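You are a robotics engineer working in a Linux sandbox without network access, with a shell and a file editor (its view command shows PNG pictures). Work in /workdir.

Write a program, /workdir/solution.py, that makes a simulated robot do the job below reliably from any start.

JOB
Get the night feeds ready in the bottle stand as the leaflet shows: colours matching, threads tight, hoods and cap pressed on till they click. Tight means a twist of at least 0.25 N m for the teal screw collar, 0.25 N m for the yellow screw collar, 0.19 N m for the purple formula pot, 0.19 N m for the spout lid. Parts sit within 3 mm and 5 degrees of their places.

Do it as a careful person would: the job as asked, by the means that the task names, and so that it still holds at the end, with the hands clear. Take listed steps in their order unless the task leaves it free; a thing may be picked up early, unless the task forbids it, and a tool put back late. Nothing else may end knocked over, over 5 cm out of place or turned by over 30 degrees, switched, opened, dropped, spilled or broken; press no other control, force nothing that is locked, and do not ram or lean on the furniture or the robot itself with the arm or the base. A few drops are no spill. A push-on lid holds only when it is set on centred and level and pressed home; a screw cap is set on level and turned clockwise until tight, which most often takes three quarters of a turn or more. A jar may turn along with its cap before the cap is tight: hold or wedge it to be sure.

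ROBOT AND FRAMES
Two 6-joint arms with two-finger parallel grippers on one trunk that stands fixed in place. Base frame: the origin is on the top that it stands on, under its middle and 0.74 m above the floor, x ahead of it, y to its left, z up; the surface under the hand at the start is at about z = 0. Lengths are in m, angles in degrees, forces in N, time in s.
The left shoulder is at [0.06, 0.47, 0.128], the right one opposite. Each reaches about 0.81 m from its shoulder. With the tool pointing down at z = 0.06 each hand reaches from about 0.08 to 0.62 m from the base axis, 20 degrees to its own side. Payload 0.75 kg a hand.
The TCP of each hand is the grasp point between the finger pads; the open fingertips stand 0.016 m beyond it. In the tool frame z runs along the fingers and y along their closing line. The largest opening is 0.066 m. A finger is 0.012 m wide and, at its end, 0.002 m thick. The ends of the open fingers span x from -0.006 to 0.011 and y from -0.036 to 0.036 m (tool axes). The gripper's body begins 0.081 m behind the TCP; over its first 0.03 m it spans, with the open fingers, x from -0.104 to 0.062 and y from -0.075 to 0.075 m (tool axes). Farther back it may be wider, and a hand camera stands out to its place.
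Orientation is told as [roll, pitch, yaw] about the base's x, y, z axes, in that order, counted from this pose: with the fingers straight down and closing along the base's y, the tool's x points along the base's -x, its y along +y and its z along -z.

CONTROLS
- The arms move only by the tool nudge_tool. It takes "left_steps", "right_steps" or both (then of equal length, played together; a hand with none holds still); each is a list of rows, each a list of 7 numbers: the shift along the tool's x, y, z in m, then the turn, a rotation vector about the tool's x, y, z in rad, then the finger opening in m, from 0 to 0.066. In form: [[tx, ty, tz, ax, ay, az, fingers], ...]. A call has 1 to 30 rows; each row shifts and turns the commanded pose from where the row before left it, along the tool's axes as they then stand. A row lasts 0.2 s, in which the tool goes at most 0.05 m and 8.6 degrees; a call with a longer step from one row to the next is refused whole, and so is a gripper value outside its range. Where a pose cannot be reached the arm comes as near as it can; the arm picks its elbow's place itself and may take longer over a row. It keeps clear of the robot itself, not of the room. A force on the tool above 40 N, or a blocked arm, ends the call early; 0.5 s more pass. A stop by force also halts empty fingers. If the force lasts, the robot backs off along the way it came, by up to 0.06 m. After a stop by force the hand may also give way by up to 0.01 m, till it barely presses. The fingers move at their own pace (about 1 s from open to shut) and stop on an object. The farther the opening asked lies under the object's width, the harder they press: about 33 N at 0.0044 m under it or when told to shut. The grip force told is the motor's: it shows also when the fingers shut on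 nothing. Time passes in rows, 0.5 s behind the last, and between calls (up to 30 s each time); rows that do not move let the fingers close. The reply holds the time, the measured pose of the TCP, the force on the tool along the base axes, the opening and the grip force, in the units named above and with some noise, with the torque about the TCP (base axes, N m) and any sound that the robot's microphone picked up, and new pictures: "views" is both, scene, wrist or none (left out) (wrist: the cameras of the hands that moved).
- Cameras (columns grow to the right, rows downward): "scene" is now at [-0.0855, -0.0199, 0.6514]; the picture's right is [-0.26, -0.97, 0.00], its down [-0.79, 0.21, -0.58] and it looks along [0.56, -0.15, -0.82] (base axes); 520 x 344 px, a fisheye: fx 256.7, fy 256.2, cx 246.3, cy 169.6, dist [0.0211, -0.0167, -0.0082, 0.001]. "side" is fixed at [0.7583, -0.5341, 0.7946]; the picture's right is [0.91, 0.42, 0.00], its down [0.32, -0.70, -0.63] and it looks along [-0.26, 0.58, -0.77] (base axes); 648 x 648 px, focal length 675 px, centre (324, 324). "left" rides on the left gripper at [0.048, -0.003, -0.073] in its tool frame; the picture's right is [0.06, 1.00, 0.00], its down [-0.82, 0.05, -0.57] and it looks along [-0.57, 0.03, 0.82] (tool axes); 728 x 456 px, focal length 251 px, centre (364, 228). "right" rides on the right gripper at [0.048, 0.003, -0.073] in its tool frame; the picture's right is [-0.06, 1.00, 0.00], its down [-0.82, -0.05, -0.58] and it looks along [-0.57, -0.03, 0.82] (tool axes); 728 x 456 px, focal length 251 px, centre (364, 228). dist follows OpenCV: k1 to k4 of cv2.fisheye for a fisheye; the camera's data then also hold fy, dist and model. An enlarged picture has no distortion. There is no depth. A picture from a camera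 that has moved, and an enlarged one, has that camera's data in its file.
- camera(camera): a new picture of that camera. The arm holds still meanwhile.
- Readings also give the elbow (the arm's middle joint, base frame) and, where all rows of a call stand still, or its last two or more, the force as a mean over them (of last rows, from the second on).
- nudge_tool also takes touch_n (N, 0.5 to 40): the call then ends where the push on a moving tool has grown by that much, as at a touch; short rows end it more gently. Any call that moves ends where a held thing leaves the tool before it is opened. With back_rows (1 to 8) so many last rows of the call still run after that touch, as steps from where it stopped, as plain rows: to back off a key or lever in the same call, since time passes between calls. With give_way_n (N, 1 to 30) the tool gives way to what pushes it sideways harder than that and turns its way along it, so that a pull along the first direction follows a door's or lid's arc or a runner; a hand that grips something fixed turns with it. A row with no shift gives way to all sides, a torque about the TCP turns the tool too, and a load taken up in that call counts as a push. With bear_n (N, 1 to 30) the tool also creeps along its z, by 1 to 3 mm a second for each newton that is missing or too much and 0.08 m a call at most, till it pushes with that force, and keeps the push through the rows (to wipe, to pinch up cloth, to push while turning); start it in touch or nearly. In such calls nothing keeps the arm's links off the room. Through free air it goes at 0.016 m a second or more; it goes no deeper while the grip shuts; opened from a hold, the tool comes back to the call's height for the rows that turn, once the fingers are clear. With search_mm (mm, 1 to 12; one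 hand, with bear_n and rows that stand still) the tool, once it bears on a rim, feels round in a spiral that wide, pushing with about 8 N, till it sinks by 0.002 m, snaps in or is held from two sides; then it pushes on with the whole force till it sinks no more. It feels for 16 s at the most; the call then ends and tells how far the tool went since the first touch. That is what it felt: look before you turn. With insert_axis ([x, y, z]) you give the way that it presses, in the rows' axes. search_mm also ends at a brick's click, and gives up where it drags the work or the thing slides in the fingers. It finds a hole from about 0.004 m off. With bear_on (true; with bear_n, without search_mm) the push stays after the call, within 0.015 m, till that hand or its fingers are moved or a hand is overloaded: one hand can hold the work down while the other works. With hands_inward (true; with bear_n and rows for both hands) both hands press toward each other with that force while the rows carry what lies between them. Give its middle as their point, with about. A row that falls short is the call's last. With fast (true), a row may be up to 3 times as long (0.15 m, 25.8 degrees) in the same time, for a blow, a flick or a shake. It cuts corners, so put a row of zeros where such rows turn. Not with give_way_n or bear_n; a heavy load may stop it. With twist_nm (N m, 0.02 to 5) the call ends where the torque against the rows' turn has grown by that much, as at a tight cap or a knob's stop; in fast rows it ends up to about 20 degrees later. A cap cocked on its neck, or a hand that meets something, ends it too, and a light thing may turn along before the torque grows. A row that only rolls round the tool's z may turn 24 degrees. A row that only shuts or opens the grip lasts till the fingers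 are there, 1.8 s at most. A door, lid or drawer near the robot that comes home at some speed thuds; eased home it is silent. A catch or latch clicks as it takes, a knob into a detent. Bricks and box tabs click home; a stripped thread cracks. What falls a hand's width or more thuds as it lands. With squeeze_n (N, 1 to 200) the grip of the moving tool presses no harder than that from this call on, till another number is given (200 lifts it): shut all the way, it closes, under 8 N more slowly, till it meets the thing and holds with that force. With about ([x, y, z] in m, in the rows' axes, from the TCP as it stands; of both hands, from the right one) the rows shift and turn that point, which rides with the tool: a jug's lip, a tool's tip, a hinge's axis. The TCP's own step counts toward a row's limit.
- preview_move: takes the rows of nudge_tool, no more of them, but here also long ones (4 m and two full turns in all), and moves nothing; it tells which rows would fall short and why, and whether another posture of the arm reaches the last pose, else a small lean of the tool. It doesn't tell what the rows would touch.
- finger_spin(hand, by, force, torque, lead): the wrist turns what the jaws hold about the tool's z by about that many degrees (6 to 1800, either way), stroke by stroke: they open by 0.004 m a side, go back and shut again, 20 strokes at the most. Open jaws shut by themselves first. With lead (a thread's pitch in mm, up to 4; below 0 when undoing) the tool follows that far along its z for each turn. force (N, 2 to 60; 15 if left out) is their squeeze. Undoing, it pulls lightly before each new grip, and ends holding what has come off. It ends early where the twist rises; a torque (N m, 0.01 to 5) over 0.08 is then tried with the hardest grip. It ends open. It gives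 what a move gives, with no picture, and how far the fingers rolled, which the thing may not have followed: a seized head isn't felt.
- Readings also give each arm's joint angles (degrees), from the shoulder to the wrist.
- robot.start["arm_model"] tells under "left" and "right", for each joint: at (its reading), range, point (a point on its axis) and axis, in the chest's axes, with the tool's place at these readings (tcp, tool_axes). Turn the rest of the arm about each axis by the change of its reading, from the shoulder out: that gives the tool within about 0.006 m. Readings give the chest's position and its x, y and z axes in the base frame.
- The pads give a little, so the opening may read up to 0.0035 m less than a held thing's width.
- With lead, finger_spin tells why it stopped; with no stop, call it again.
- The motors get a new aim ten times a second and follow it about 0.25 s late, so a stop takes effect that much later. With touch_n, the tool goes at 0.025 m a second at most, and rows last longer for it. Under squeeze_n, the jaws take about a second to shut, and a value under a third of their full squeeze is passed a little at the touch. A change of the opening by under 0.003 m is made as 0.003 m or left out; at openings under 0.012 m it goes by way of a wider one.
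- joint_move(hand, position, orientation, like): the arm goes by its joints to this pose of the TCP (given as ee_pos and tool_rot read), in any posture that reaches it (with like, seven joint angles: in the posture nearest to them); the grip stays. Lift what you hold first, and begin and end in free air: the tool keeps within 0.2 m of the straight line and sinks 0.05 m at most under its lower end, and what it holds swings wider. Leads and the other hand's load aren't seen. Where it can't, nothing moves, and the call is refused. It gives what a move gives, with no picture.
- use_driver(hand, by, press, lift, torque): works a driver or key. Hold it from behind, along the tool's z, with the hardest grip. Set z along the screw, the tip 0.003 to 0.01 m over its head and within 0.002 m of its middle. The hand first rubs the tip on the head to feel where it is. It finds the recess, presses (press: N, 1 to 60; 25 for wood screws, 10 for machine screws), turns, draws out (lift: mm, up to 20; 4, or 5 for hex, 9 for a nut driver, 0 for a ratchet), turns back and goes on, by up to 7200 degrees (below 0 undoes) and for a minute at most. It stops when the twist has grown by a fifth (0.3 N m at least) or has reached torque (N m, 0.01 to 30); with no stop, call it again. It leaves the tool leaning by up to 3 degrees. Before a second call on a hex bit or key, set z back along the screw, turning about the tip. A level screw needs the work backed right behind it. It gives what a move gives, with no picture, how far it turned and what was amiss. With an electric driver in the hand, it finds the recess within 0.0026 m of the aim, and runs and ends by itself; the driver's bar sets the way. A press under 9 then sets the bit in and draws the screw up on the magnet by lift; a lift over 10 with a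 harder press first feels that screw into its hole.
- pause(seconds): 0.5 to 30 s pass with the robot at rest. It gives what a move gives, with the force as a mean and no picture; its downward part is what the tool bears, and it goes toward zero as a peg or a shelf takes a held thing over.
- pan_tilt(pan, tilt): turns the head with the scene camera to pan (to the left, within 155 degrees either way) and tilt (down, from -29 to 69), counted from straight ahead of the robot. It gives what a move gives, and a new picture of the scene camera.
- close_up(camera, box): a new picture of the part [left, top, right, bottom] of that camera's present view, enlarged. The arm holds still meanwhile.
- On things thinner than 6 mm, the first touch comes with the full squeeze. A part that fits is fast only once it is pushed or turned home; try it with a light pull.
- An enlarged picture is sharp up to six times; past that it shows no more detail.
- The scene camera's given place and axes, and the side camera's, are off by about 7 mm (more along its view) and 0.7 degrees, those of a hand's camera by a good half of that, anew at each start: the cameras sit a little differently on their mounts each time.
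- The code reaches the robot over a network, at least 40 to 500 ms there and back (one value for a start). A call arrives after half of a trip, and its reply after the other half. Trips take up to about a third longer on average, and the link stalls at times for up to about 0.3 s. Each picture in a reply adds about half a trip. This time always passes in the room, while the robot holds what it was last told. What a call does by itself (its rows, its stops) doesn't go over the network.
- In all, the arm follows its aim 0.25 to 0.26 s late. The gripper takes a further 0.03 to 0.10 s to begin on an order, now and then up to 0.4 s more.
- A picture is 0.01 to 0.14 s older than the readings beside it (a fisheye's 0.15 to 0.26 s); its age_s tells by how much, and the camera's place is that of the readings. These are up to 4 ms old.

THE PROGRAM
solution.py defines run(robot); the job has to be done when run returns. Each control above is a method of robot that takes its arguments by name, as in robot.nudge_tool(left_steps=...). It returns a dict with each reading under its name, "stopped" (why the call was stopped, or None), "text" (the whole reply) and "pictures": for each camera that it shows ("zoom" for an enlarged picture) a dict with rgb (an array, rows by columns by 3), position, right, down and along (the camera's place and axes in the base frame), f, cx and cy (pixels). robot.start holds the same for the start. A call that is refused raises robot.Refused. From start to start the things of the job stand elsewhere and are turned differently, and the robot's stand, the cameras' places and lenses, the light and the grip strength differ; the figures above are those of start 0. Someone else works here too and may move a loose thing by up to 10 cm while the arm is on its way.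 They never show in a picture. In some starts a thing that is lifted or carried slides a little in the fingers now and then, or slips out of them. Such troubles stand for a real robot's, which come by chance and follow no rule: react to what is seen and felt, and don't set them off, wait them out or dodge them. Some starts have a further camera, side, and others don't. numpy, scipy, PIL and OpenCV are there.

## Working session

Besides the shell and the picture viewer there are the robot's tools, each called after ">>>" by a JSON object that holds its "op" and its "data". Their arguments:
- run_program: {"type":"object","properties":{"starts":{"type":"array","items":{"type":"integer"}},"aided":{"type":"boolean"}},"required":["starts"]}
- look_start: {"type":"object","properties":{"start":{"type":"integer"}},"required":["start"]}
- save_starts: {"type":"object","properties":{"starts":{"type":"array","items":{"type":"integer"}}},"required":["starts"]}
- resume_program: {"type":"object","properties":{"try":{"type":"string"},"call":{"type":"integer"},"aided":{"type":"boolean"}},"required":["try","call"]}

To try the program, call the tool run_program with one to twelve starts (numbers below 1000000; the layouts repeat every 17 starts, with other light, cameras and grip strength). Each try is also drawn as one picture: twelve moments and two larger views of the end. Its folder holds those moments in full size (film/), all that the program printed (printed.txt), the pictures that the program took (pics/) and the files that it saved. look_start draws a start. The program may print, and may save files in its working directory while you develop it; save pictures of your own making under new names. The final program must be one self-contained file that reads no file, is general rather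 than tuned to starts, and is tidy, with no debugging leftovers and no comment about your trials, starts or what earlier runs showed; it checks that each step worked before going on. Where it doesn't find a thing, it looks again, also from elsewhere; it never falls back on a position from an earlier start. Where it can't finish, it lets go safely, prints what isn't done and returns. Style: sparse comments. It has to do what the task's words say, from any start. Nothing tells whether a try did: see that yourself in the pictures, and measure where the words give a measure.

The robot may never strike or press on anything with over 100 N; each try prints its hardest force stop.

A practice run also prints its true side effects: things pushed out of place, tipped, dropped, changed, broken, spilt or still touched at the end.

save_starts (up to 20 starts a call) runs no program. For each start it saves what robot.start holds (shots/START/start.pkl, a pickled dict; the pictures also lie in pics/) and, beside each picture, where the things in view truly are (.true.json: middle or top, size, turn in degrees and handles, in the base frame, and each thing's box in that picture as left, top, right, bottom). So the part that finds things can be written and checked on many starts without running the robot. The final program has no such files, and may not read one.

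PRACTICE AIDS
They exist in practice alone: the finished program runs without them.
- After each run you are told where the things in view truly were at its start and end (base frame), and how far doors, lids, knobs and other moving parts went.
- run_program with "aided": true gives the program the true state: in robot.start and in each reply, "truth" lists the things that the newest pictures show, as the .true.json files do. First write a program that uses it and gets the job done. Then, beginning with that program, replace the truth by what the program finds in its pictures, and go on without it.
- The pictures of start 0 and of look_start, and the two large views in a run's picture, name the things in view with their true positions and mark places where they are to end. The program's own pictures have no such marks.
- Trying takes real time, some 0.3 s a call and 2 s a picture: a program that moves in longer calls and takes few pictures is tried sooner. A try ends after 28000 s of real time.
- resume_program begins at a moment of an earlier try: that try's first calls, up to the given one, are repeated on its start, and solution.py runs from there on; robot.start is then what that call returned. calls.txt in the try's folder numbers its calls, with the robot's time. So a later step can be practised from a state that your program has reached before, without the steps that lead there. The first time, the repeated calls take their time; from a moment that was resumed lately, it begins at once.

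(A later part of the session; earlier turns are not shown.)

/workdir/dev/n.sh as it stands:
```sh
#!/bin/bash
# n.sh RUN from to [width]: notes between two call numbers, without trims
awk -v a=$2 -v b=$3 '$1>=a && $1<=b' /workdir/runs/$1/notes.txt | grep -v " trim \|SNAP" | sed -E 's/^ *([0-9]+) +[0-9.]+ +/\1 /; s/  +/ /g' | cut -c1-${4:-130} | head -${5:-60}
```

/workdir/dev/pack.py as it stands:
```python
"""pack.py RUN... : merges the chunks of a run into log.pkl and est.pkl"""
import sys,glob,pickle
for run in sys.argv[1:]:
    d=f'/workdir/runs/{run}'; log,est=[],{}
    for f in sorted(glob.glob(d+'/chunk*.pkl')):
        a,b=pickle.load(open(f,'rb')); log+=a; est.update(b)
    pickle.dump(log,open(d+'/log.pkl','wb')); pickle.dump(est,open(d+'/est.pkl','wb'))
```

```bash
cd /workdir; cat src/g_hands.py
```

```text
# ---------------------------------------------------------------- handling

SQUEEZE = {"teat": 3, "vent": 15, "hood": 13}
HARDEST = 200
FREE_TURN, FULL_TURN, MOST_TURN, TWIST_MARGIN = 670 * DEG, 740 * DEG, 1200 * DEG, 0.13
BENCH = np.array([0.39, 0.01, 0.0])

# Left arm poses (x, y, z, azimuth, tilt) from which its camera overlooks its half of the table.
HOME = (0.36, 0.55, 0.28, 15, 10)
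LOOKOUTS = [(0.37, 0.34, 0.22, -22, 0), (0.45, 0.20, 0.24, -50, 30), (0.44, 0.10, 0.26, -70, 25),
            (0.52, 0.32, 0.22, -10, 20)]


def downward(force):
    return np.r_[-force * UP, 0, 0, 0]


class Hands:
    def __init__(self, robot, world):
        self.world, self.head = world, Head(robot, world)
        self.arms = [Arm(robot, world, hand) for hand in ("left", "right")]
        self.arms[0].other, self.arms[1].other = self.arms[::-1]
        self.planner = Planner(world, self.arms)

    def travel(self, arm, q):
        arm.resync()
        gap = arm.gap if arm.held else max(arm.gap, arm.opening)
        for margin in (0.022, 0.013, 0.006):
            path = self.planner.route(arm, q, gap, margin)
            if path is not None:
                return arm.follow(path, 0.11 if arm.held else 0.16)
        raise Setback(f"the {arm.hand} arm has no clear way")

    def park(self, arm):
        if np.abs(arm.q - arm.posture(*HOME)).max() > 5 * DEG:
            self.travel(arm, arm.posture(*HOME))

    def watch(self, thing):
        """A look from the head, which sees what a hand hides from its own camera."""
        picture = Picture(self.head.zoom(self.world.where(thing)[:3, 3], 13 * DEG), self.head)
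        for arm in self.arms:
            arm.cover(picture)
        self.world.observe(picture)

    def survey(self):
        pictures = self.head.survey()
        self.world.find(pictures)
        for picture in pictures:
            self.world.map_table(picture)

    def look_round(self, wanted):
        """Looks from the head, and then from the hands while they are uncalibrated or a wanted thing is astray."""
        for arm in self.arms:
            self.park(arm)
        self.survey()
        for arm in self.arms[::-1]:
            for lookout in LOOKOUTS:
                if arm.outlooks < 2 or set(wanted) & set(self.world.astray()):
                    self.travel(arm, arm.posture(*lookout))
                    arm.outlooks += arm.outlooks > 0 or arm.calibrate()
                    self.world.find([arm.shoot()])
            self.park(arm)

    @staticmethod
    def settle(arm, T, point, across, up, tries=4):
        """Brings the tool to T, so that the point is right within these distances."""
        slack = np.array([across, across, up, 1.5 * DEG, 1.5 * DEG, 4 * DEG])
        T, carried = arm.within_reach(T, T[:3, 3]), apply(inv(arm.tool()), point[None])
        for _ in range(tries):
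            point = apply(arm.tool(), carried)[0]
            if norm(arm.miss(T, point, slack)) < 1.2:
                break
            arm.trim_to(T, point, 0.6 * slack)

    def rise_for(self, thing, T):
        """How far a thing at T must go up to be clear of what it sits in or on."""
        tower = [part for part, _ in self.world.tower(thing)]
        tops = [self.world.where(t)[2, 3] + t.shape.height for t in self.world.column(T) if t not in tower]
        return max(max(tops, default=0) - T[2, 3] + 0.012, 0.03)

    def in_sight(self, thing):
        return any(part.seen for part, _ in self.world.tower(thing.root()))

    def miss(self, thing, picture):
        thing.root().missed = True
        self.world.find([picture])
        raise Setback(f"the {thing.name} is not where it was")

    def approach(self, arm, thing, grasp, spin):
        """Puts the open fingers round the thing."""
        def target():
            return spun(self.world.where(thing), spin) @ grasp.T

        arm.opening, arm.grasp = grasp.opening, grasp
        self.travel(arm, arm.solve(along(target(), -BACK_OFF)))
        picture = arm.look()
        if not self.in_sight(thing):
            self.miss(thing, picture)
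        arm.glide(along(target(), -0.5 * BACK_OFF), 0.06)
        picture = arm.look()
        if not self.in_sight(thing) and thing.missed:
            self.miss(thing, picture)
        play = np.clip((grasp.opening - grasp.width) / 5, 1.6 * MM, 2.5 * MM)
        self.settle(arm, along(target(), -0.5 * BACK_OFF), arm.tool()[:3, 3], play, 4 * MM, 3)
        arm.glide(target())
        picture = arm.look()
        if norm((target() - arm.tool())[:3, 3]) > 12 * MM or thing.missed and not self.in_sight(thing):
            self.miss(thing, picture)
        self.settle(arm, target(), arm.tool()[:3, 3], 1.5 * MM, 1.3 * MM)

    @staticmethod
    def close_on(arm, thing, force):
        width = arm.grasp.width
        arm.grip(0.0 if force == HARDEST else max(width - 11 * MM, 0), squeeze_n=force)
        if not arm.grasp.least < arm.gap < width + 3.5 * MM:
            raise Setback(f"the fingers did not close on the {thing.name}")

    def off_centre(self, arm, thing):
        """How far the thing's axis lies from the middle between the fingers, in the tool frame."""
        T = inv(arm.tool()) @ self.world.where(thing)
        return (T[:3, 3] + T[:3, 2] * ((FINGERTIP - T[:3, 3]) @ T[:3, 2])) * [0, 1, 0]

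    def take(self, arm, thing, force):
        self.close_on(arm, thing, force)
        T = moved(inv(arm.tool()) @ self.world.where(thing), -self.off_centre(arm, thing))
        self.world.put(thing, T, 0, arm)
        self.world.loosen(thing, 0.5 * MM, 0.5 * MM, DEG)
        arm.held, arm.laden, thing.seat = thing, False, None

    def pick(self, arm, thing, grasp, spin):
        rise = self.rise_for(thing, self.world.where(thing))
        self.approach(arm, thing, grasp, spin)
        self.take(arm, thing, SQUEEZE.get(thing.kind, 25))
        arm.glide(moved(arm.tool(), UP * rise), 0.05)
        arm.laden = True
        self.check_hold(arm)

    def check_hold(self, arm):
        """Sees that the thing is still in the fingers, and how far it has slid in them."""
        thing = arm.held
        self.world.loosen(thing, 0.3 * MM, 0.3 * MM, 0.7 * DEG)
        picture = arm.look()
        if arm.gap < arm.grasp.least:
            arm.lose()
            raise Setback(f"the {thing.name} slipped out")
        if not self.in_sight(thing):
            self.world.loosen(thing, 3 * MM, 4 * MM, 8 * DEG)
            self.world.observe(picture)
        if tilt_of(arm.grasp.T @ thing.T) > 20 * DEG:
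            raise Setback(f"the {thing.name} has turned in the fingers")

    @staticmethod
    def bring(arm, goal, tool):
        """The pose that has the held thing at the goal, turned as little as can be from that of the tool."""
        return arm.within_reach(spun_like(goal, tool @ arm.held.T) @ inv(arm.held.T), goal[:3, 3])

    def let_go(self, arm):
        """The hand rises as it opens, since fingertips that bear on the thing would drag it aside."""
        self.world.detach(arm.held, 1.5 * MM)
        arm.held, arm.opening = None, arm.grasp.opening
        arm.follow(arm.line(moved(arm.tool(), UP * 1.5 * MM)), 0.03, rest=4)

    def withdraw(self, arm, thing):
        """Backs off with the open fingers clear of the thing, which a touch would drag along."""
        arm.look()
        centred = arm.tool() @ pose(p=np.clip(self.off_centre(arm, thing), -6 * MM, 6 * MM))
        self.settle(arm, centred, arm.tool()[:3, 3], (arm.gap - arm.grasp.width) / 5, 5 * MM, 2)
        arm.glide(along(centred, -BACK_OFF), 0.06)
        self.world.rock_back(self.world.where(thing))
        arm.look()

    def lower(self, arm, spin, place):
        """Carries the held thing over its place, a seat or a pose on the table, and sets it down.
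        A vent's plug need only be in the bottle's mouth, where it rights itself."""
        thing, world = arm.held, self.world
        seated = isinstance(place, Thing)
        plug = PLUG * (seated and thing.kind == "vent")

        def goal(height=0.0):
            return moved(self.goal(thing, place), UP * height)

        def target(height):
            return self.bring(arm, goal(height), arm.tool())

        def settle(height, across, up, tries=4):
            self.settle(arm, target(height), along(world.where(thing), plug)[:3, 3], across, up, tries)

        def off():
            """How far the thing is above its place, and how far beside it."""
            shift = (along(world.where(thing), plug) - along(goal(), plug))[:3, 3]
            return np.array([shift[2], seated * norm(shift[:2])])

        rise = self.rise_for(thing, goal())
        self.travel(arm, arm.solve(self.bring(arm, goal(rise), spun(goal(rise), spin) @ arm.grasp.T)))
        self.check_hold(arm)
        if seated and place.root().missed and not any(other.seen for other in world.column(goal())
                                                      if not other.gripped()):
            raise Setback(f"the {place.name} is not where it was")
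        settle(rise, 2.5 * MM, 3 * MM)
        rim = seated * (thing.touch - thing.rest)
        for _ in range(5):
            arm.glide(target(rim + 5 * MM))
            self.check_hold(arm)
            if seated:
                self.watch(thing)
            settle(rim + 5 * MM, 0.8 * MM, 2.5 * MM, 6)
            for depth in [rim - 6.5 * MM] * (rim > 9 * MM) + [-2 * MM]:
                arm.glide(target(depth), 0.025)
                if off()[0] > depth + 4 * MM:
                    break
            before = math.inf
            while True:
                if seated and place.kind != "ring":
                    world.loosen(place.root(), 0.7 * MM, 0, 0.1 * DEG)
                self.check_hold(arm)
                above, beside = off()
                if above < 3 * MM and above + beside < (3 if before == math.inf else 4.5) * MM:
                    return
                if above > before - 2 * MM:
                    if plug and above < rim + 2 * MM:
                        return
                    break
                before = above
                if 8 * MM < above < rim - 1.5 * MM:
                    arm.glide(target(-2 * MM), 0.025)
                else:
                    arm.follow([arm.solve(target(max(above - 8 * MM, 0)))], 0.025, wrench=downward(3))
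        raise Setback(f"the {thing.name} does not go down")

    def goal(self, thing, place):
        return along(self.world.where(place), thing.rest) if isinstance(place, Thing) else place

    def free_spots(self, thing, near):
        """Places on the bare table, those that are roomy and near first."""
        spots = np.mgrid[0.36:0.441:0.02, -0.3:0.301:0.02, 0:1].reshape(3, -1).T
        disc = np.mgrid[-0.05:0.051:0.005, -0.05:0.051:0.005, 0:1].reshape(3, -1).T
        lying = thing.kind == "vent" or self.world.fallen(thing)
        disc = disc[norm(disc) < (thing.shape.bound if lying else thing.shape.radius) + 8 * MM]
        bare = self.world.bare(spots[:, None] + disc).mean(1)
        others = np.array([self.world.where(t)[:3, 3] for t in self.world.known() if t.root() is not thing])
        room = np.minimum(cdist(spots[:, :2], others[:, :2]).min(1), 0.13)
        unfit = 15 * np.maximum(0.92 - bare, 0) + 10 * (room < 0.06)
        return spots[np.argsort(5 * norm(spots - near) - 2 * bare - 10 * room + unfit)]

    def stops(self, thing, side):
        """Poses for setting the thing down: first where both arms reach, then more to one side."""
        rests = thing.rests(False)[1::2] if thing.kind == "vent" else thing.rests(self.world.fallen(thing))[::2]
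        for near in (BENCH, BENCH + [0, math.copysign(0.2, side), 0]):
            spot = self.free_spots(thing, near)[0] - UP * TRAY_FLOOR
            yield [moved(rest, spot - [1, 1, 0] * (rest[:3, :3] @ thing.shape.middle)) for rest in rests]

    def plan(self, thing, place):
        """The first leg on the way to the place: merit, arm, grasp, spins, and where it ends."""
        grasps, T = self.planner.grasps(thing), self.world.where(thing)

        def tables(T):
            return [self.planner.table(arm, thing, T, grasps, self.rise_for(thing, T)) for arm in self.arms]

        def legs(firsts, lasts):
            for arm, first, last in zip(self.arms, firsts, lasts):
                merit = np.minimum(first.max(1), last.max(1)) + 0.3 * (first.max(1) + last.max(1))
                merit += [grasp.merit for grasp in grasps]
                i = merit.argmax()
                yield merit[i], arm, grasps[i], SPINS[first[i].argmax()], SPINS[last[i].argmax()]

        picks, places = tables(T), tables(self.goal(thing, place))
        for table in places if isinstance(place, Thing) else []:
            table[[grasp.underneath for grasp in grasps]] = -np.inf
        plans = [leg + (place,) for leg in legs(picks, places)]
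        for rests in self.stops(thing, T[1, 3]):
            for rest in rests if max(plan[0] for plan in plans) < 11 else []:
                stops = tables(rest)
                onward = max(leg[0] for leg in legs(stops, places))
                plans += [(0.8 * min(leg[0], onward) + 0.1 * (leg[0] + onward) - 4,) + leg[1:] + (rest,)
                          for leg in legs(picks, stops)]
        return max(plans, key=lambda plan: plan[0])

    def shift(self, thing, arm, grasp, first, last, place):
        self.park(arm.other)
        self.pick(arm, thing, grasp, first)
        self.lower(arm, last, place)
        self.let_go(arm)
        self.withdraw(arm, thing)

    def make_room(self, thing):
        """Puts the nearest loose part that can be gripped aside."""
        def distance(other):
            return norm((self.world.where(other) - self.world.where(thing))[:3, 3])

        for other in sorted(self.world.known(), key=distance):
            if other.below and not (other is thing or other.holder or other.seat) and distance(other) < 0.15:
                _, aside = self.stops(other, self.world.where(other)[1, 3])
                merit, *leg = self.plan(other, aside[0])
                if merit > -np.inf:
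                    self.shift(other, *leg)
                    return

    def carry(self, thing, place):
        """Takes the thing to its place, by way of the table if need be."""
        for _ in range(4):
            merit, *leg = self.plan(thing, place)
            if merit == -np.inf:
                thing.score = 0.0
                if self.planner.whim:
                    self.make_room(thing)
                raise Setback(f"the {thing.name} cannot be gripped where it lies")
            self.shift(thing, *leg)
            if leg[-1] is place:
                return
        raise Setback(f"the {thing.name} cannot be brought to its place")

    def seat(self, thing, seat):
        self.carry(thing, seat)
        if max(part.seen for part, _ in self.world.tower(thing)) < 0.6 or not self.world.sits(thing, seat):
            thing.missed = True
            self.world.loosen(thing, 2 * MM, 2 * MM, 4 * DEG)
            raise Setback(f"the {thing.name} does not sit on the {seat.name}")
        self.world.attach(thing, seat)

    def to_bench(self, jar, cap):
        """Sets the jar on the table where one hand can hold it while the other turns the cap."""
        spots = [pose(p=spot) for spot in self.free_spots(jar, BENCH)[:6]]
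        bench = max(spots, key=lambda T: self.planner.pairing(jar, T, cap)[0])
        self.carry(jar, bench)
        if norm((self.world.where(jar) - bench)[:3, 3]) > 0.015 or self.world.fallen(jar):
            raise Setback(f"the {jar.name} does not stand where it was put")

    def cramped(self, jar, cap):
        _, _, stroke = self.planner.pairing(jar, self.world.where(jar), cap)
        return stroke is None or not cap.fast and abs(stroke.swing) < LONG_STROKE / 3

    def end_stroke(self, arm, cap, start):
        """Opens the fingers and notes how far the cap has been turned since the tool was at start."""
        arm.follow([arm.q], 0.03)
        turned = abs(offset(arm.tool() @ inv(start))[5])
        arm.other.read(arm.grip(OPEN))
        cap.turned += turned
        cap.T = pose(p=UP * max(cap.T[2, 3] - PITCH * turned / math.tau, cap.home))
        self.world.loosen(cap, 0, 0.7 * MM, 0)
        return turned

    def swing_back(self, stroke, turned, higher=0.0):
        arm, thing, grasp, spin, swing = stroke

        def target():
            T = spun(self.world.where(thing), spin)
            return spun_like(pose(p=T[:3, 3] + UP * higher), T) @ grasp.T

        axis = self.world.where(thing)[:3, 3]
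        arm.other.read(arm.follow(arm.arc(target(), axis, math.copysign(turned, swing), 0), 0.14))
        arm.look()
        self.settle(arm, target(), arm.tool()[:3, 3], 1.8 * MM, 1.4 * MM, 3)

    def run_down(self, cap, jar):
        """One hand turns the cap down its thread, pressing a little so that the jar does not follow."""
        world, stroke = self.world, self.planner.solo(cap)
        if stroke is None:
            return
        arm, _, grasp, spin, swing = stroke
        self.park(arm.other)
        self.approach(arm, cap, grasp, spin)
        while True:
            self.close_on(arm, cap, HARDEST)
            start, angle = arm.tool(), np.clip(cap.turned - FULL_TURN - 10 * DEG, swing, -10 * DEG)
            arm.follow(arm.arc(start, world.where(cap)[:3, 3], 0, angle, PITCH), 0.08, rest=1, wrench=downward(7))
            turned = self.end_stroke(arm, cap, start)
            world.loosen(jar, 0.7 * MM, 0, 0.1 * DEG)
            if cap.turned > FULL_TURN:
                break
            self.swing_back(stroke, turned)
        self.withdraw(arm, cap)
        if cap.T[2, 3] < cap.home + 2.5 * MM:
            world.fasten(jar)
        else:
            cap.turned = math.tau * max(cap.rest - cap.T[2, 3], 0) / PITCH

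    def wind(self, stroke, free, twist):
        """One stroke, in steps after which both hands feel the twist; past the free angle they
        are small. Tells whether the twist was reached."""
        arm, way, swing = stroke.arm, np.sign(stroke.swing), abs(stroke.swing)
        start, axis = arm.tool(), self.world.where(stroke.thing)[:3, 3]
        angle, felt, strained = 0.0, 0.0, 0
        while angle < swing - DEG and felt < twist and strained < 12:
            step = min(DEG * (1.7 if felt > 0.2 else 4 if angle > free else 15), swing - angle)
            arc = arm.arc(start, axis, way * angle, way * (angle + step), PITCH * (way < 0))
            arm.other.read(arm.follow(arc, 0.1, rest=1, wrench=downward(4)))
            now = min(-way * arm.twist(axis), way * arm.other.twist(axis))
            angle, felt, strained = angle + step, max(felt, now), strained + (now > 0.2)
        return felt >= twist

    def screw(self, cap, jar, tight):
        """One hand holds and the other turns, stroke by stroke, till it stalls. A rubbing
        finger feels the same, so it has to stall again at once under a fresh grip."""
        world, stalls = self.world, 0
        _, hold, stroke = self.planner.pairing(jar, world.where(jar), cap)
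        if hold is None:
            self.make_room(jar)
            raise Setback(f"there is no room to turn the {cap.name}")
        holder, arm = hold.arm, stroke.arm
        self.park(arm)
        self.approach(*hold[:4])
        self.take(holder, jar, HARDEST)
        holder.follow([holder.q], 0.03, wrench=downward(3))
        holder.look()
        self.approach(*stroke[:4])
        cap.turned %= MOST_TURN
        while True:
            self.close_on(arm, stroke.thing, HARDEST)
            start = arm.tool()
            stalled = self.wind(stroke, -1 if stalls else FREE_TURN - cap.turned, tight + TWIST_MARGIN)
            turned = self.end_stroke(arm, cap, start)
            stalls = stalled * (1 + stalls * (turned < 25 * DEG))
            if stalls == 2 or cap.turned > MOST_TURN:
                break
            self.swing_back(stroke, turned, stalls * 1.5 * MM)
        self.withdraw(arm, stroke.thing)
        self.let_go(holder)
        self.withdraw(holder, hold.thing)
        world.note_seats()
        if stalls < 2 or cap.T[2, 3] > cap.home + 2 * MM:
            raise Setback(f"the {cap.name} does not screw home")
        world.fasten(jar)
        cap.tight = True

    def press(self, cap):
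        """Presses a cap down with the shut fingers, harder and harder, till it clicks."""
        pokes = [Poke(cap.shape.height + 5 * MM, angle * DEG) for angle in range(20, 56, 5)]
        merits = np.array([self.planner.table(arm, cap, self.world.where(cap), pokes, 0) for arm in self.arms])
        merits += np.array([poke.merit for poke in pokes])[:, None]
        if merits.max() == -np.inf:
            raise Setback(f"there is no room to press the {cap.name}")
        i, j, k = np.unravel_index(merits.argmax(), merits.shape)
        arm, cap.fast = self.arms[i], any(arm.clicked for arm in self.arms)
        if cap.fast:
            return
        self.park(arm.other)
        self.approach(arm, cap, pokes[j], SPINS[k])
        over = spun(self.world.where(cap), SPINS[k]) @ pokes[j].T
        for force in (4, 10, 16, 22, 28, 33):
            if not arm.clicked:
                arm.follow(arm.line(moved(over, -UP * 6 * MM)), 0.02, rest=3, wrench=downward(force))
        cap.fast = arm.clicked
        arm.follow([arm.q], 0.03)
        arm.glide(moved(over, UP * 0.02))
        self.world.loosen(cap, 0, MM, 0)
        arm.look()
        if not cap.fast:
            raise Setback(f"the {cap.name} does not click")

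    def back_away(self, arm):
        """Takes the hand, with what it holds, the clearest short way out of where it is."""
        T, gap = arm.tool(), max(arm.gap, arm.opening)
        if self.planner.clearance(arm, arm.q[None], gap, laden=bool(arm.held))[0] > 0.025:
            return
        if arm.held:
            arm.glide(moved(T, UP * max(self.rise_for(arm.held, self.world.where(arm.held)), 0.04)))
            return
        ways = [arm.line(moved(T, BACK_OFF * unit(up * UP - back * T[:3, 2]))) for back, up in ((1, 0), (2, 1), (0, 1))]
        if ways := [way for way in ways if leeway(way).min() > -6 * DEG]:
            arm.follow(max(ways, key=lambda way: self.planner.clearance(arm, way, gap).mean()), 0.04)

    def put_down(self, arm):
        """Sets what the hand carries down on the table, held as it now is."""
        self.back_away(arm)
        thing, arm.grasp.T = arm.held, inv(arm.held.T)
        options = [(self.planner.table(arm, thing, rest, [arm.grasp], 0.03)[0], rest)
                   for rests in self.stops(thing, arm.sign) for rest in rests]
        merits, rest = max(options, key=lambda option: option[0].max())
        if merits.max() == -np.inf:
            raise Setback(f"there is no place for the {thing.name}")
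        self.lower(arm, SPINS[merits.argmax()], rest)

    def free_hands(self):
        """Leaves both hands empty and clear of everything."""
        for arm in sorted(self.arms, key=lambda arm: arm.held is not None):
            thing, arm.trim = arm.held, 0.3 * arm.trim
            if thing and arm.laden:
                self.put_down(arm)
            if thing:
                self.let_go(arm)
                self.withdraw(arm, thing)
            elif arm.grasp and arm.opening < arm.grasp.opening:
                arm.grip(min(max(arm.grasp.opening, arm.gap + 8 * MM), OPEN))
            self.back_away(arm)

    def abandon(self, arm):
        """The last resort: straight down with the held thing till it touches, and the fingers open."""
        if arm.held:
            with suppress(Setback):
                arm.glide(moved(arm.tool(), -UP * self.world.where(arm.held)[2, 3]), 0.025, touch_n=8)
        with suppress(Setback):
            if arm.held:
                self.let_go(arm)
            self.back_away(arm)
```

```bash
cd /workdir/dev; ./n.sh 042_start146 883 980 150 100; python pack.py 042_start146; cat raw.py | head -20; cat v.py | head -30
```

```text
883 look pot s0.81/114 t0.3 [354.6 47.0 60.3] | pot s0.78/107 t0.0 [354.3 47.1 20.9] 
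883 PLAN white lid left 25 w21 24.0
888 look lid s0.86/95 t0.1 [550.4 413.6 22.9] | pot UNSEEN s0.81/114 t0.3 [354.6 47.0 60.3] 
889 glide 29.8 left [-2.4 -0.4 -2.3] f [-9.2 1.8 -0.2]
890 look lid s0.86/115 t0.1 [550.4 413.6 22.9] | pot UNSEEN s0.81/114 t0.3 [354.6 47.0 60.3] 
891 glide 31.4 left [-0.6 0.6 -0.8] f [-9.2 1.6 -0.0]
892 look lid s0.86/140 t0.1 [550.5 413.6 22.8] | pot UNSEEN s0.81/114 t0.3 [354.6 47.0 60.3] 
893 grip 0.009800000000000003 {'squeeze_n': 25} 0.0196 25.4
894 glide 30.0 left [0.7 0.5 1.1] f [-0.2 0.7 -5.8]
895 look lid s0.78/115 t0.3 [549.4 412.9 52.1] | pot UNSEEN s0.81/114 t0.3 [354.6 47.0 60.3] 
898 look lid s0.82/115 t0.8 [354.7 49.0 129.8] | pot s0.70/78 t2.3 [355.4 44.4 60.7] 
900 glide 21.6 left [0.8 1.0 -0.1] f [0.6 -1.6 3.7]
901 look lid s0.84/115 t2.0 [353.0 44.1 109.6] | pot s0.65/85 t5.4 [356.9 43.8 61.3] 
902 watch lid s0.86/47 t2.0 [352.8 44.2 109.6] | pot s0.83/80 t4.0 [353.2 46.2 60.4] 
906 glide 12.2 left [-0.9 1.5 -2.4] f [2.1 -0.9 4.7]
907 look lid s0.83/116 t3.3 [350.4 44.7 101.6] | pot s0.46/78 t7.2 [354.2 44.6 58.7] 
908 stroke 0 off [-3.1 1.8 -0.5] f [6.2 -8.0 3.8] -0.1 0.06 0.0192 of [1.3 0.0 0.6]
909 look lid s0.84/120 t4.4 [348.2 45.7 101.8] | pot s0.46/75 t8.2 [354.4 44.0 57.7] 
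910 glide 4.4 left [-0.9 -1.6 0.2] f [7.9 -9.5 -0.8]
911 look lid s0.83/121 t6.7 [348.8 47.0 106.3] | pot s0.53/68 t8.2 [357.9 43.6 57.4] 
912 watch lid s0.87/38 t6.6 [348.8 47.4 105.8] | pot s0.76/41 t8.4 [356.7 46.4 58.7] 
915 glide 11.2 left [-1.5 1.8 -5.7] f [1.7 -0.3 6.3]
916 look lid s0.82/119 t8.1 [352.5 44.3 102.4] | pot UNSEEN s0.52/75 t8.3 [356.8 46.4 58.7] 
917 stroke 0 off [-1.7 2.8 -0.1] f [5.9 -7.6 4.3] -0.03 0.07 0.0192 of [0.6 -0.1 -0.6]
918 look lid s0.81/118 t8.2 [350.5 46.9 103.0] | pot s0.46/61 t9.5 [359.6 45.3 57.7] 
919 glide 3.6 left [0.2 -1.5 2.8] f [5.8 -7.2 -2.1]
920 look lid s0.83/118 t8.7 [351.8 47.4 103.9] | pot s0.48/63 t9.7 [360.9 45.1 57.0] 
921 watch lid s0.81/39 t8.7 [352.1 47.1 103.5] | pot s0.51/29 t10.7 [360.6 46.1 57.9] 
924 glide 10.2 left [-1.3 2.6 -7.3] f [2.0 -1.1 8.4]
925 look lid s0.83/120 t10.6 [354.2 43.6 102.9] | pot s0.46/74 t10.4 [364.2 43.9 58.5] 
926 stroke 0 off [3.0 -0.5 -0.8] f [-0.6 -1.2 11.1] 0.07 0.03 0.0192 of [0.3 -0.4 0.6]
927 look lid s0.84/125 t9.3 [356.6 43.1 102.5] | pot s0.59/74 t11.9 [367.2 42.4 59.1] 
928 glide 4.5 left [-0.1 -1.4 3.0] f [6.6 -9.0 -1.6]
929 look lid s0.79/128 t10.8 [358.0 44.8 104.8] | pot s0.58/70 t12.7 [370.8 42.6 59.7] 
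930 watch lid s0.87/41 t10.8 [357.9 44.8 104.7] | pot UNSEEN s0.50/33 t10.3 [370.6 44.8 59.3] 
936 glide 9.7 left [-1.9 0.8 -5.4] f [0.6 -1.0 8.2]
937 look lid s0.84/134 t9.8 [364.8 43.1 102.9] | pot s0.51/74 t11.1 [375.0 44.4 59.7] 
938 stroke 1 off [3.4 -0.3 -0.6] f [1.0 -2.6 10.5] 0.14 0.02 0.0189 of [0.3 0.7 0.4]
939 look lid s0.84/135 t9.1 [367.6 42.4 102.7] | pot s0.52/74 t11.9 [377.0 44.0 60.4] 
940 glide 5.3 left [0.5 -1.5 3.8] f [6.5 -9.5 -1.8]
941 look lid s0.81/136 t10.9 [367.3 44.6 104.9] | pot s0.59/52 t11.5 [379.6 45.0 61.0] 
942 watch lid s0.87/42 t10.8 [367.1 44.7 104.9] | pot UNSEEN s0.17/19 t10.8 [378.6 46.7 60.3] 
945 glide 10.6 left [-0.2 1.2 -5.1] f [1.1 -0.9 7.1]
946 look lid s0.82/137 t10.7 [371.2 42.3 102.9] | pot s0.52/46 t11.2 [381.0 46.0 61.0] 
946 SETBACK ('pink', 'lid') the white lid has turned in the fingers
947 glide 40.0 left [-0.1 -1.0 2.2] f [0.5 0.4 -7.0]
949 TEXT stopped in row 25 (left hand): the force on the tool passed its limit at 40 N (the readings are from after the stop); the commanded pose is n
951 TEXT stopped in row 5 (left hand): the force on the tool passed its limit at 40 N (the readings are from after the stop); the commanded pose is no
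953 TEXT stopped in row 5 (left hand): the force on the tool passed its limit at 41 N (the readings are from after the stop); the commanded pose is no
955 TEXT stopped in row 5 (left hand): the force on the tool passed its limit at 40 N (the readings are from after the stop); the commanded pose is no
957 TEXT stopped in row 5 (left hand): the force on the tool passed its limit at 40 N (the readings are from after the stop); the commanded pose is no
959 MEM 198 cpu 403
959 TEXT stopped in row 5 (left hand): the force on the tool passed its limit at 43 N (the readings are from after the stop); the commanded pose is no
960 TEXT stopped in row 5 (left hand): the force on the tool changed by as much as was asked; the commanded pose now lies on the row's line, as far al
962 RECOVERED astray [] seats [('teal bottle', 'teal ring'), ('yellow bottle', 'yellow ring')]
962 pot UNSEEN s0.00/0 t11.1 [386.7 50.4 22.4] | lid s0.82/137 t8.1 [369.6 178.7 99.5]
962 PLAN white lid left 35 w21 24.0
965 look lid UNSEEN s0.34/108 t8.1 [369.6 178.7 99.5] | pot UNSEEN s0.00/48 t11.2 [380.9 46.0 61.0] MISSED purple top pot
965 SETBACK ('pink', 'lid') the white lid is not where it was
978 RECOVERED astray [] seats [('teal bottle', 'teal ring'), ('yellow bottle', 'yellow ring'), ('white lid', 'purple top pot')]
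978 pot UNSEEN s0.84/13 t0.1 [368.9 217.2 20.9] | lid UNSEEN s0.00/0 t0.2 [367.8 215.9 100.8]
978 PLAN pink base pot left 25 w54 27.0
"""raw.py RUN call... : the pictures of these calls"""
import sys,pickle,cv2
from plot import grid
log={l[0]:l for l in pickle.load(open(f'/workdir/runs/{sys.argv[1]}/log.pkl','rb')) if 'refused' not in l[3]}
ims=[]
for n in sys.argv[2:]:
    (d,)=log[int(n)][3]['pictures'].values(); im=cv2.imdecode(d['rgb'],1)[...,::-1]; im=cv2.resize(im,(546,342)) if im.shape[1]==728 else cv2.resize(im,(546,546))[102:444]; im=im.copy(); cv2.putText(im,n,(5,20),0,.7,(255,255,255),2); ims.append(im)
grid(ims,2,'m.png')
import sys,pickle,solrec as S
from solrec import *
from t1 import overlay
from plot import grid
def load_look(run,n,cache={}):
    if run not in cache: cache[run]=({l[0]:l for l in pickle.load(open(f'/workdir/runs/{run}/log.pkl','rb')) if 'refused' not in l[3]},pickle.load(open(f'/workdir/runs/{run}/est.pkl','rb')))
    log,est=cache[run]; arm=loads(est[n]); r=log[n][3]; d=dict(r['pictures'][arm.hand]); d['rgb']=cv2.imdecode(d['rgb'],1)
    class R: truth=r.get('truth') or []; n=0; t=0
    S.REC=R; return arm,d
def looks(run): return sorted(pickle.load(open(f'/workdir/runs/{run}/est.pkl','rb')))
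if __name__=='__main__':
    a=sys.argv[1:]; crop=[x for x in a if ',' in x]; raw='raw' in a; ims=[]
    box=[int(v) for v in crop[0].split(',')] if crop else (200,40,530,330)
    for x in a:
        if 'start' in x: run=x
        elif x.isdigit():
            arm,d=load_look(run,int(x)); p=arm.shoot(d); arm.world.observe(p); k=660/(box[2]-box[0])
            im=overlay(p,arm.world,k) if not raw else cv2.resize(np.clip(p.image[...,::-1]*1.1,0,255).astype(np.uint8),None,fx=k,fy=k,interpolation=cv2.INTER_CUBIC)
            im=im[int(box[1]*k):int(box[3]*k),int(box[0]*k):int(box[2]*k)].copy(); cv2.putText(im,x,(5,20),0,.7,(255,255,255),2); ims.append(im)
    grid(ims,2,'m.png')
```

```bash
cd /workdir/dev; python v.py 042_start146 898 901 907 930 2>&1 | tail -3;  python v.py 042_start146 883 898 901 907 160,20,560,400 2>&1 | tail -3; cp m.png m2.png; python raw.py 042_start146 902 912 930 942 946 965
```

```text
    log,est=cache[run]; arm=loads(est[n]); r=log[n][3]; d=dict(r['pictures'][arm.hand]); d['rgb']=cv2.imdecode(d['rgb'],1)
                                                                             ^^^^^^^^
AttributeError: 'tuple' object has no attribute 'hand'
```

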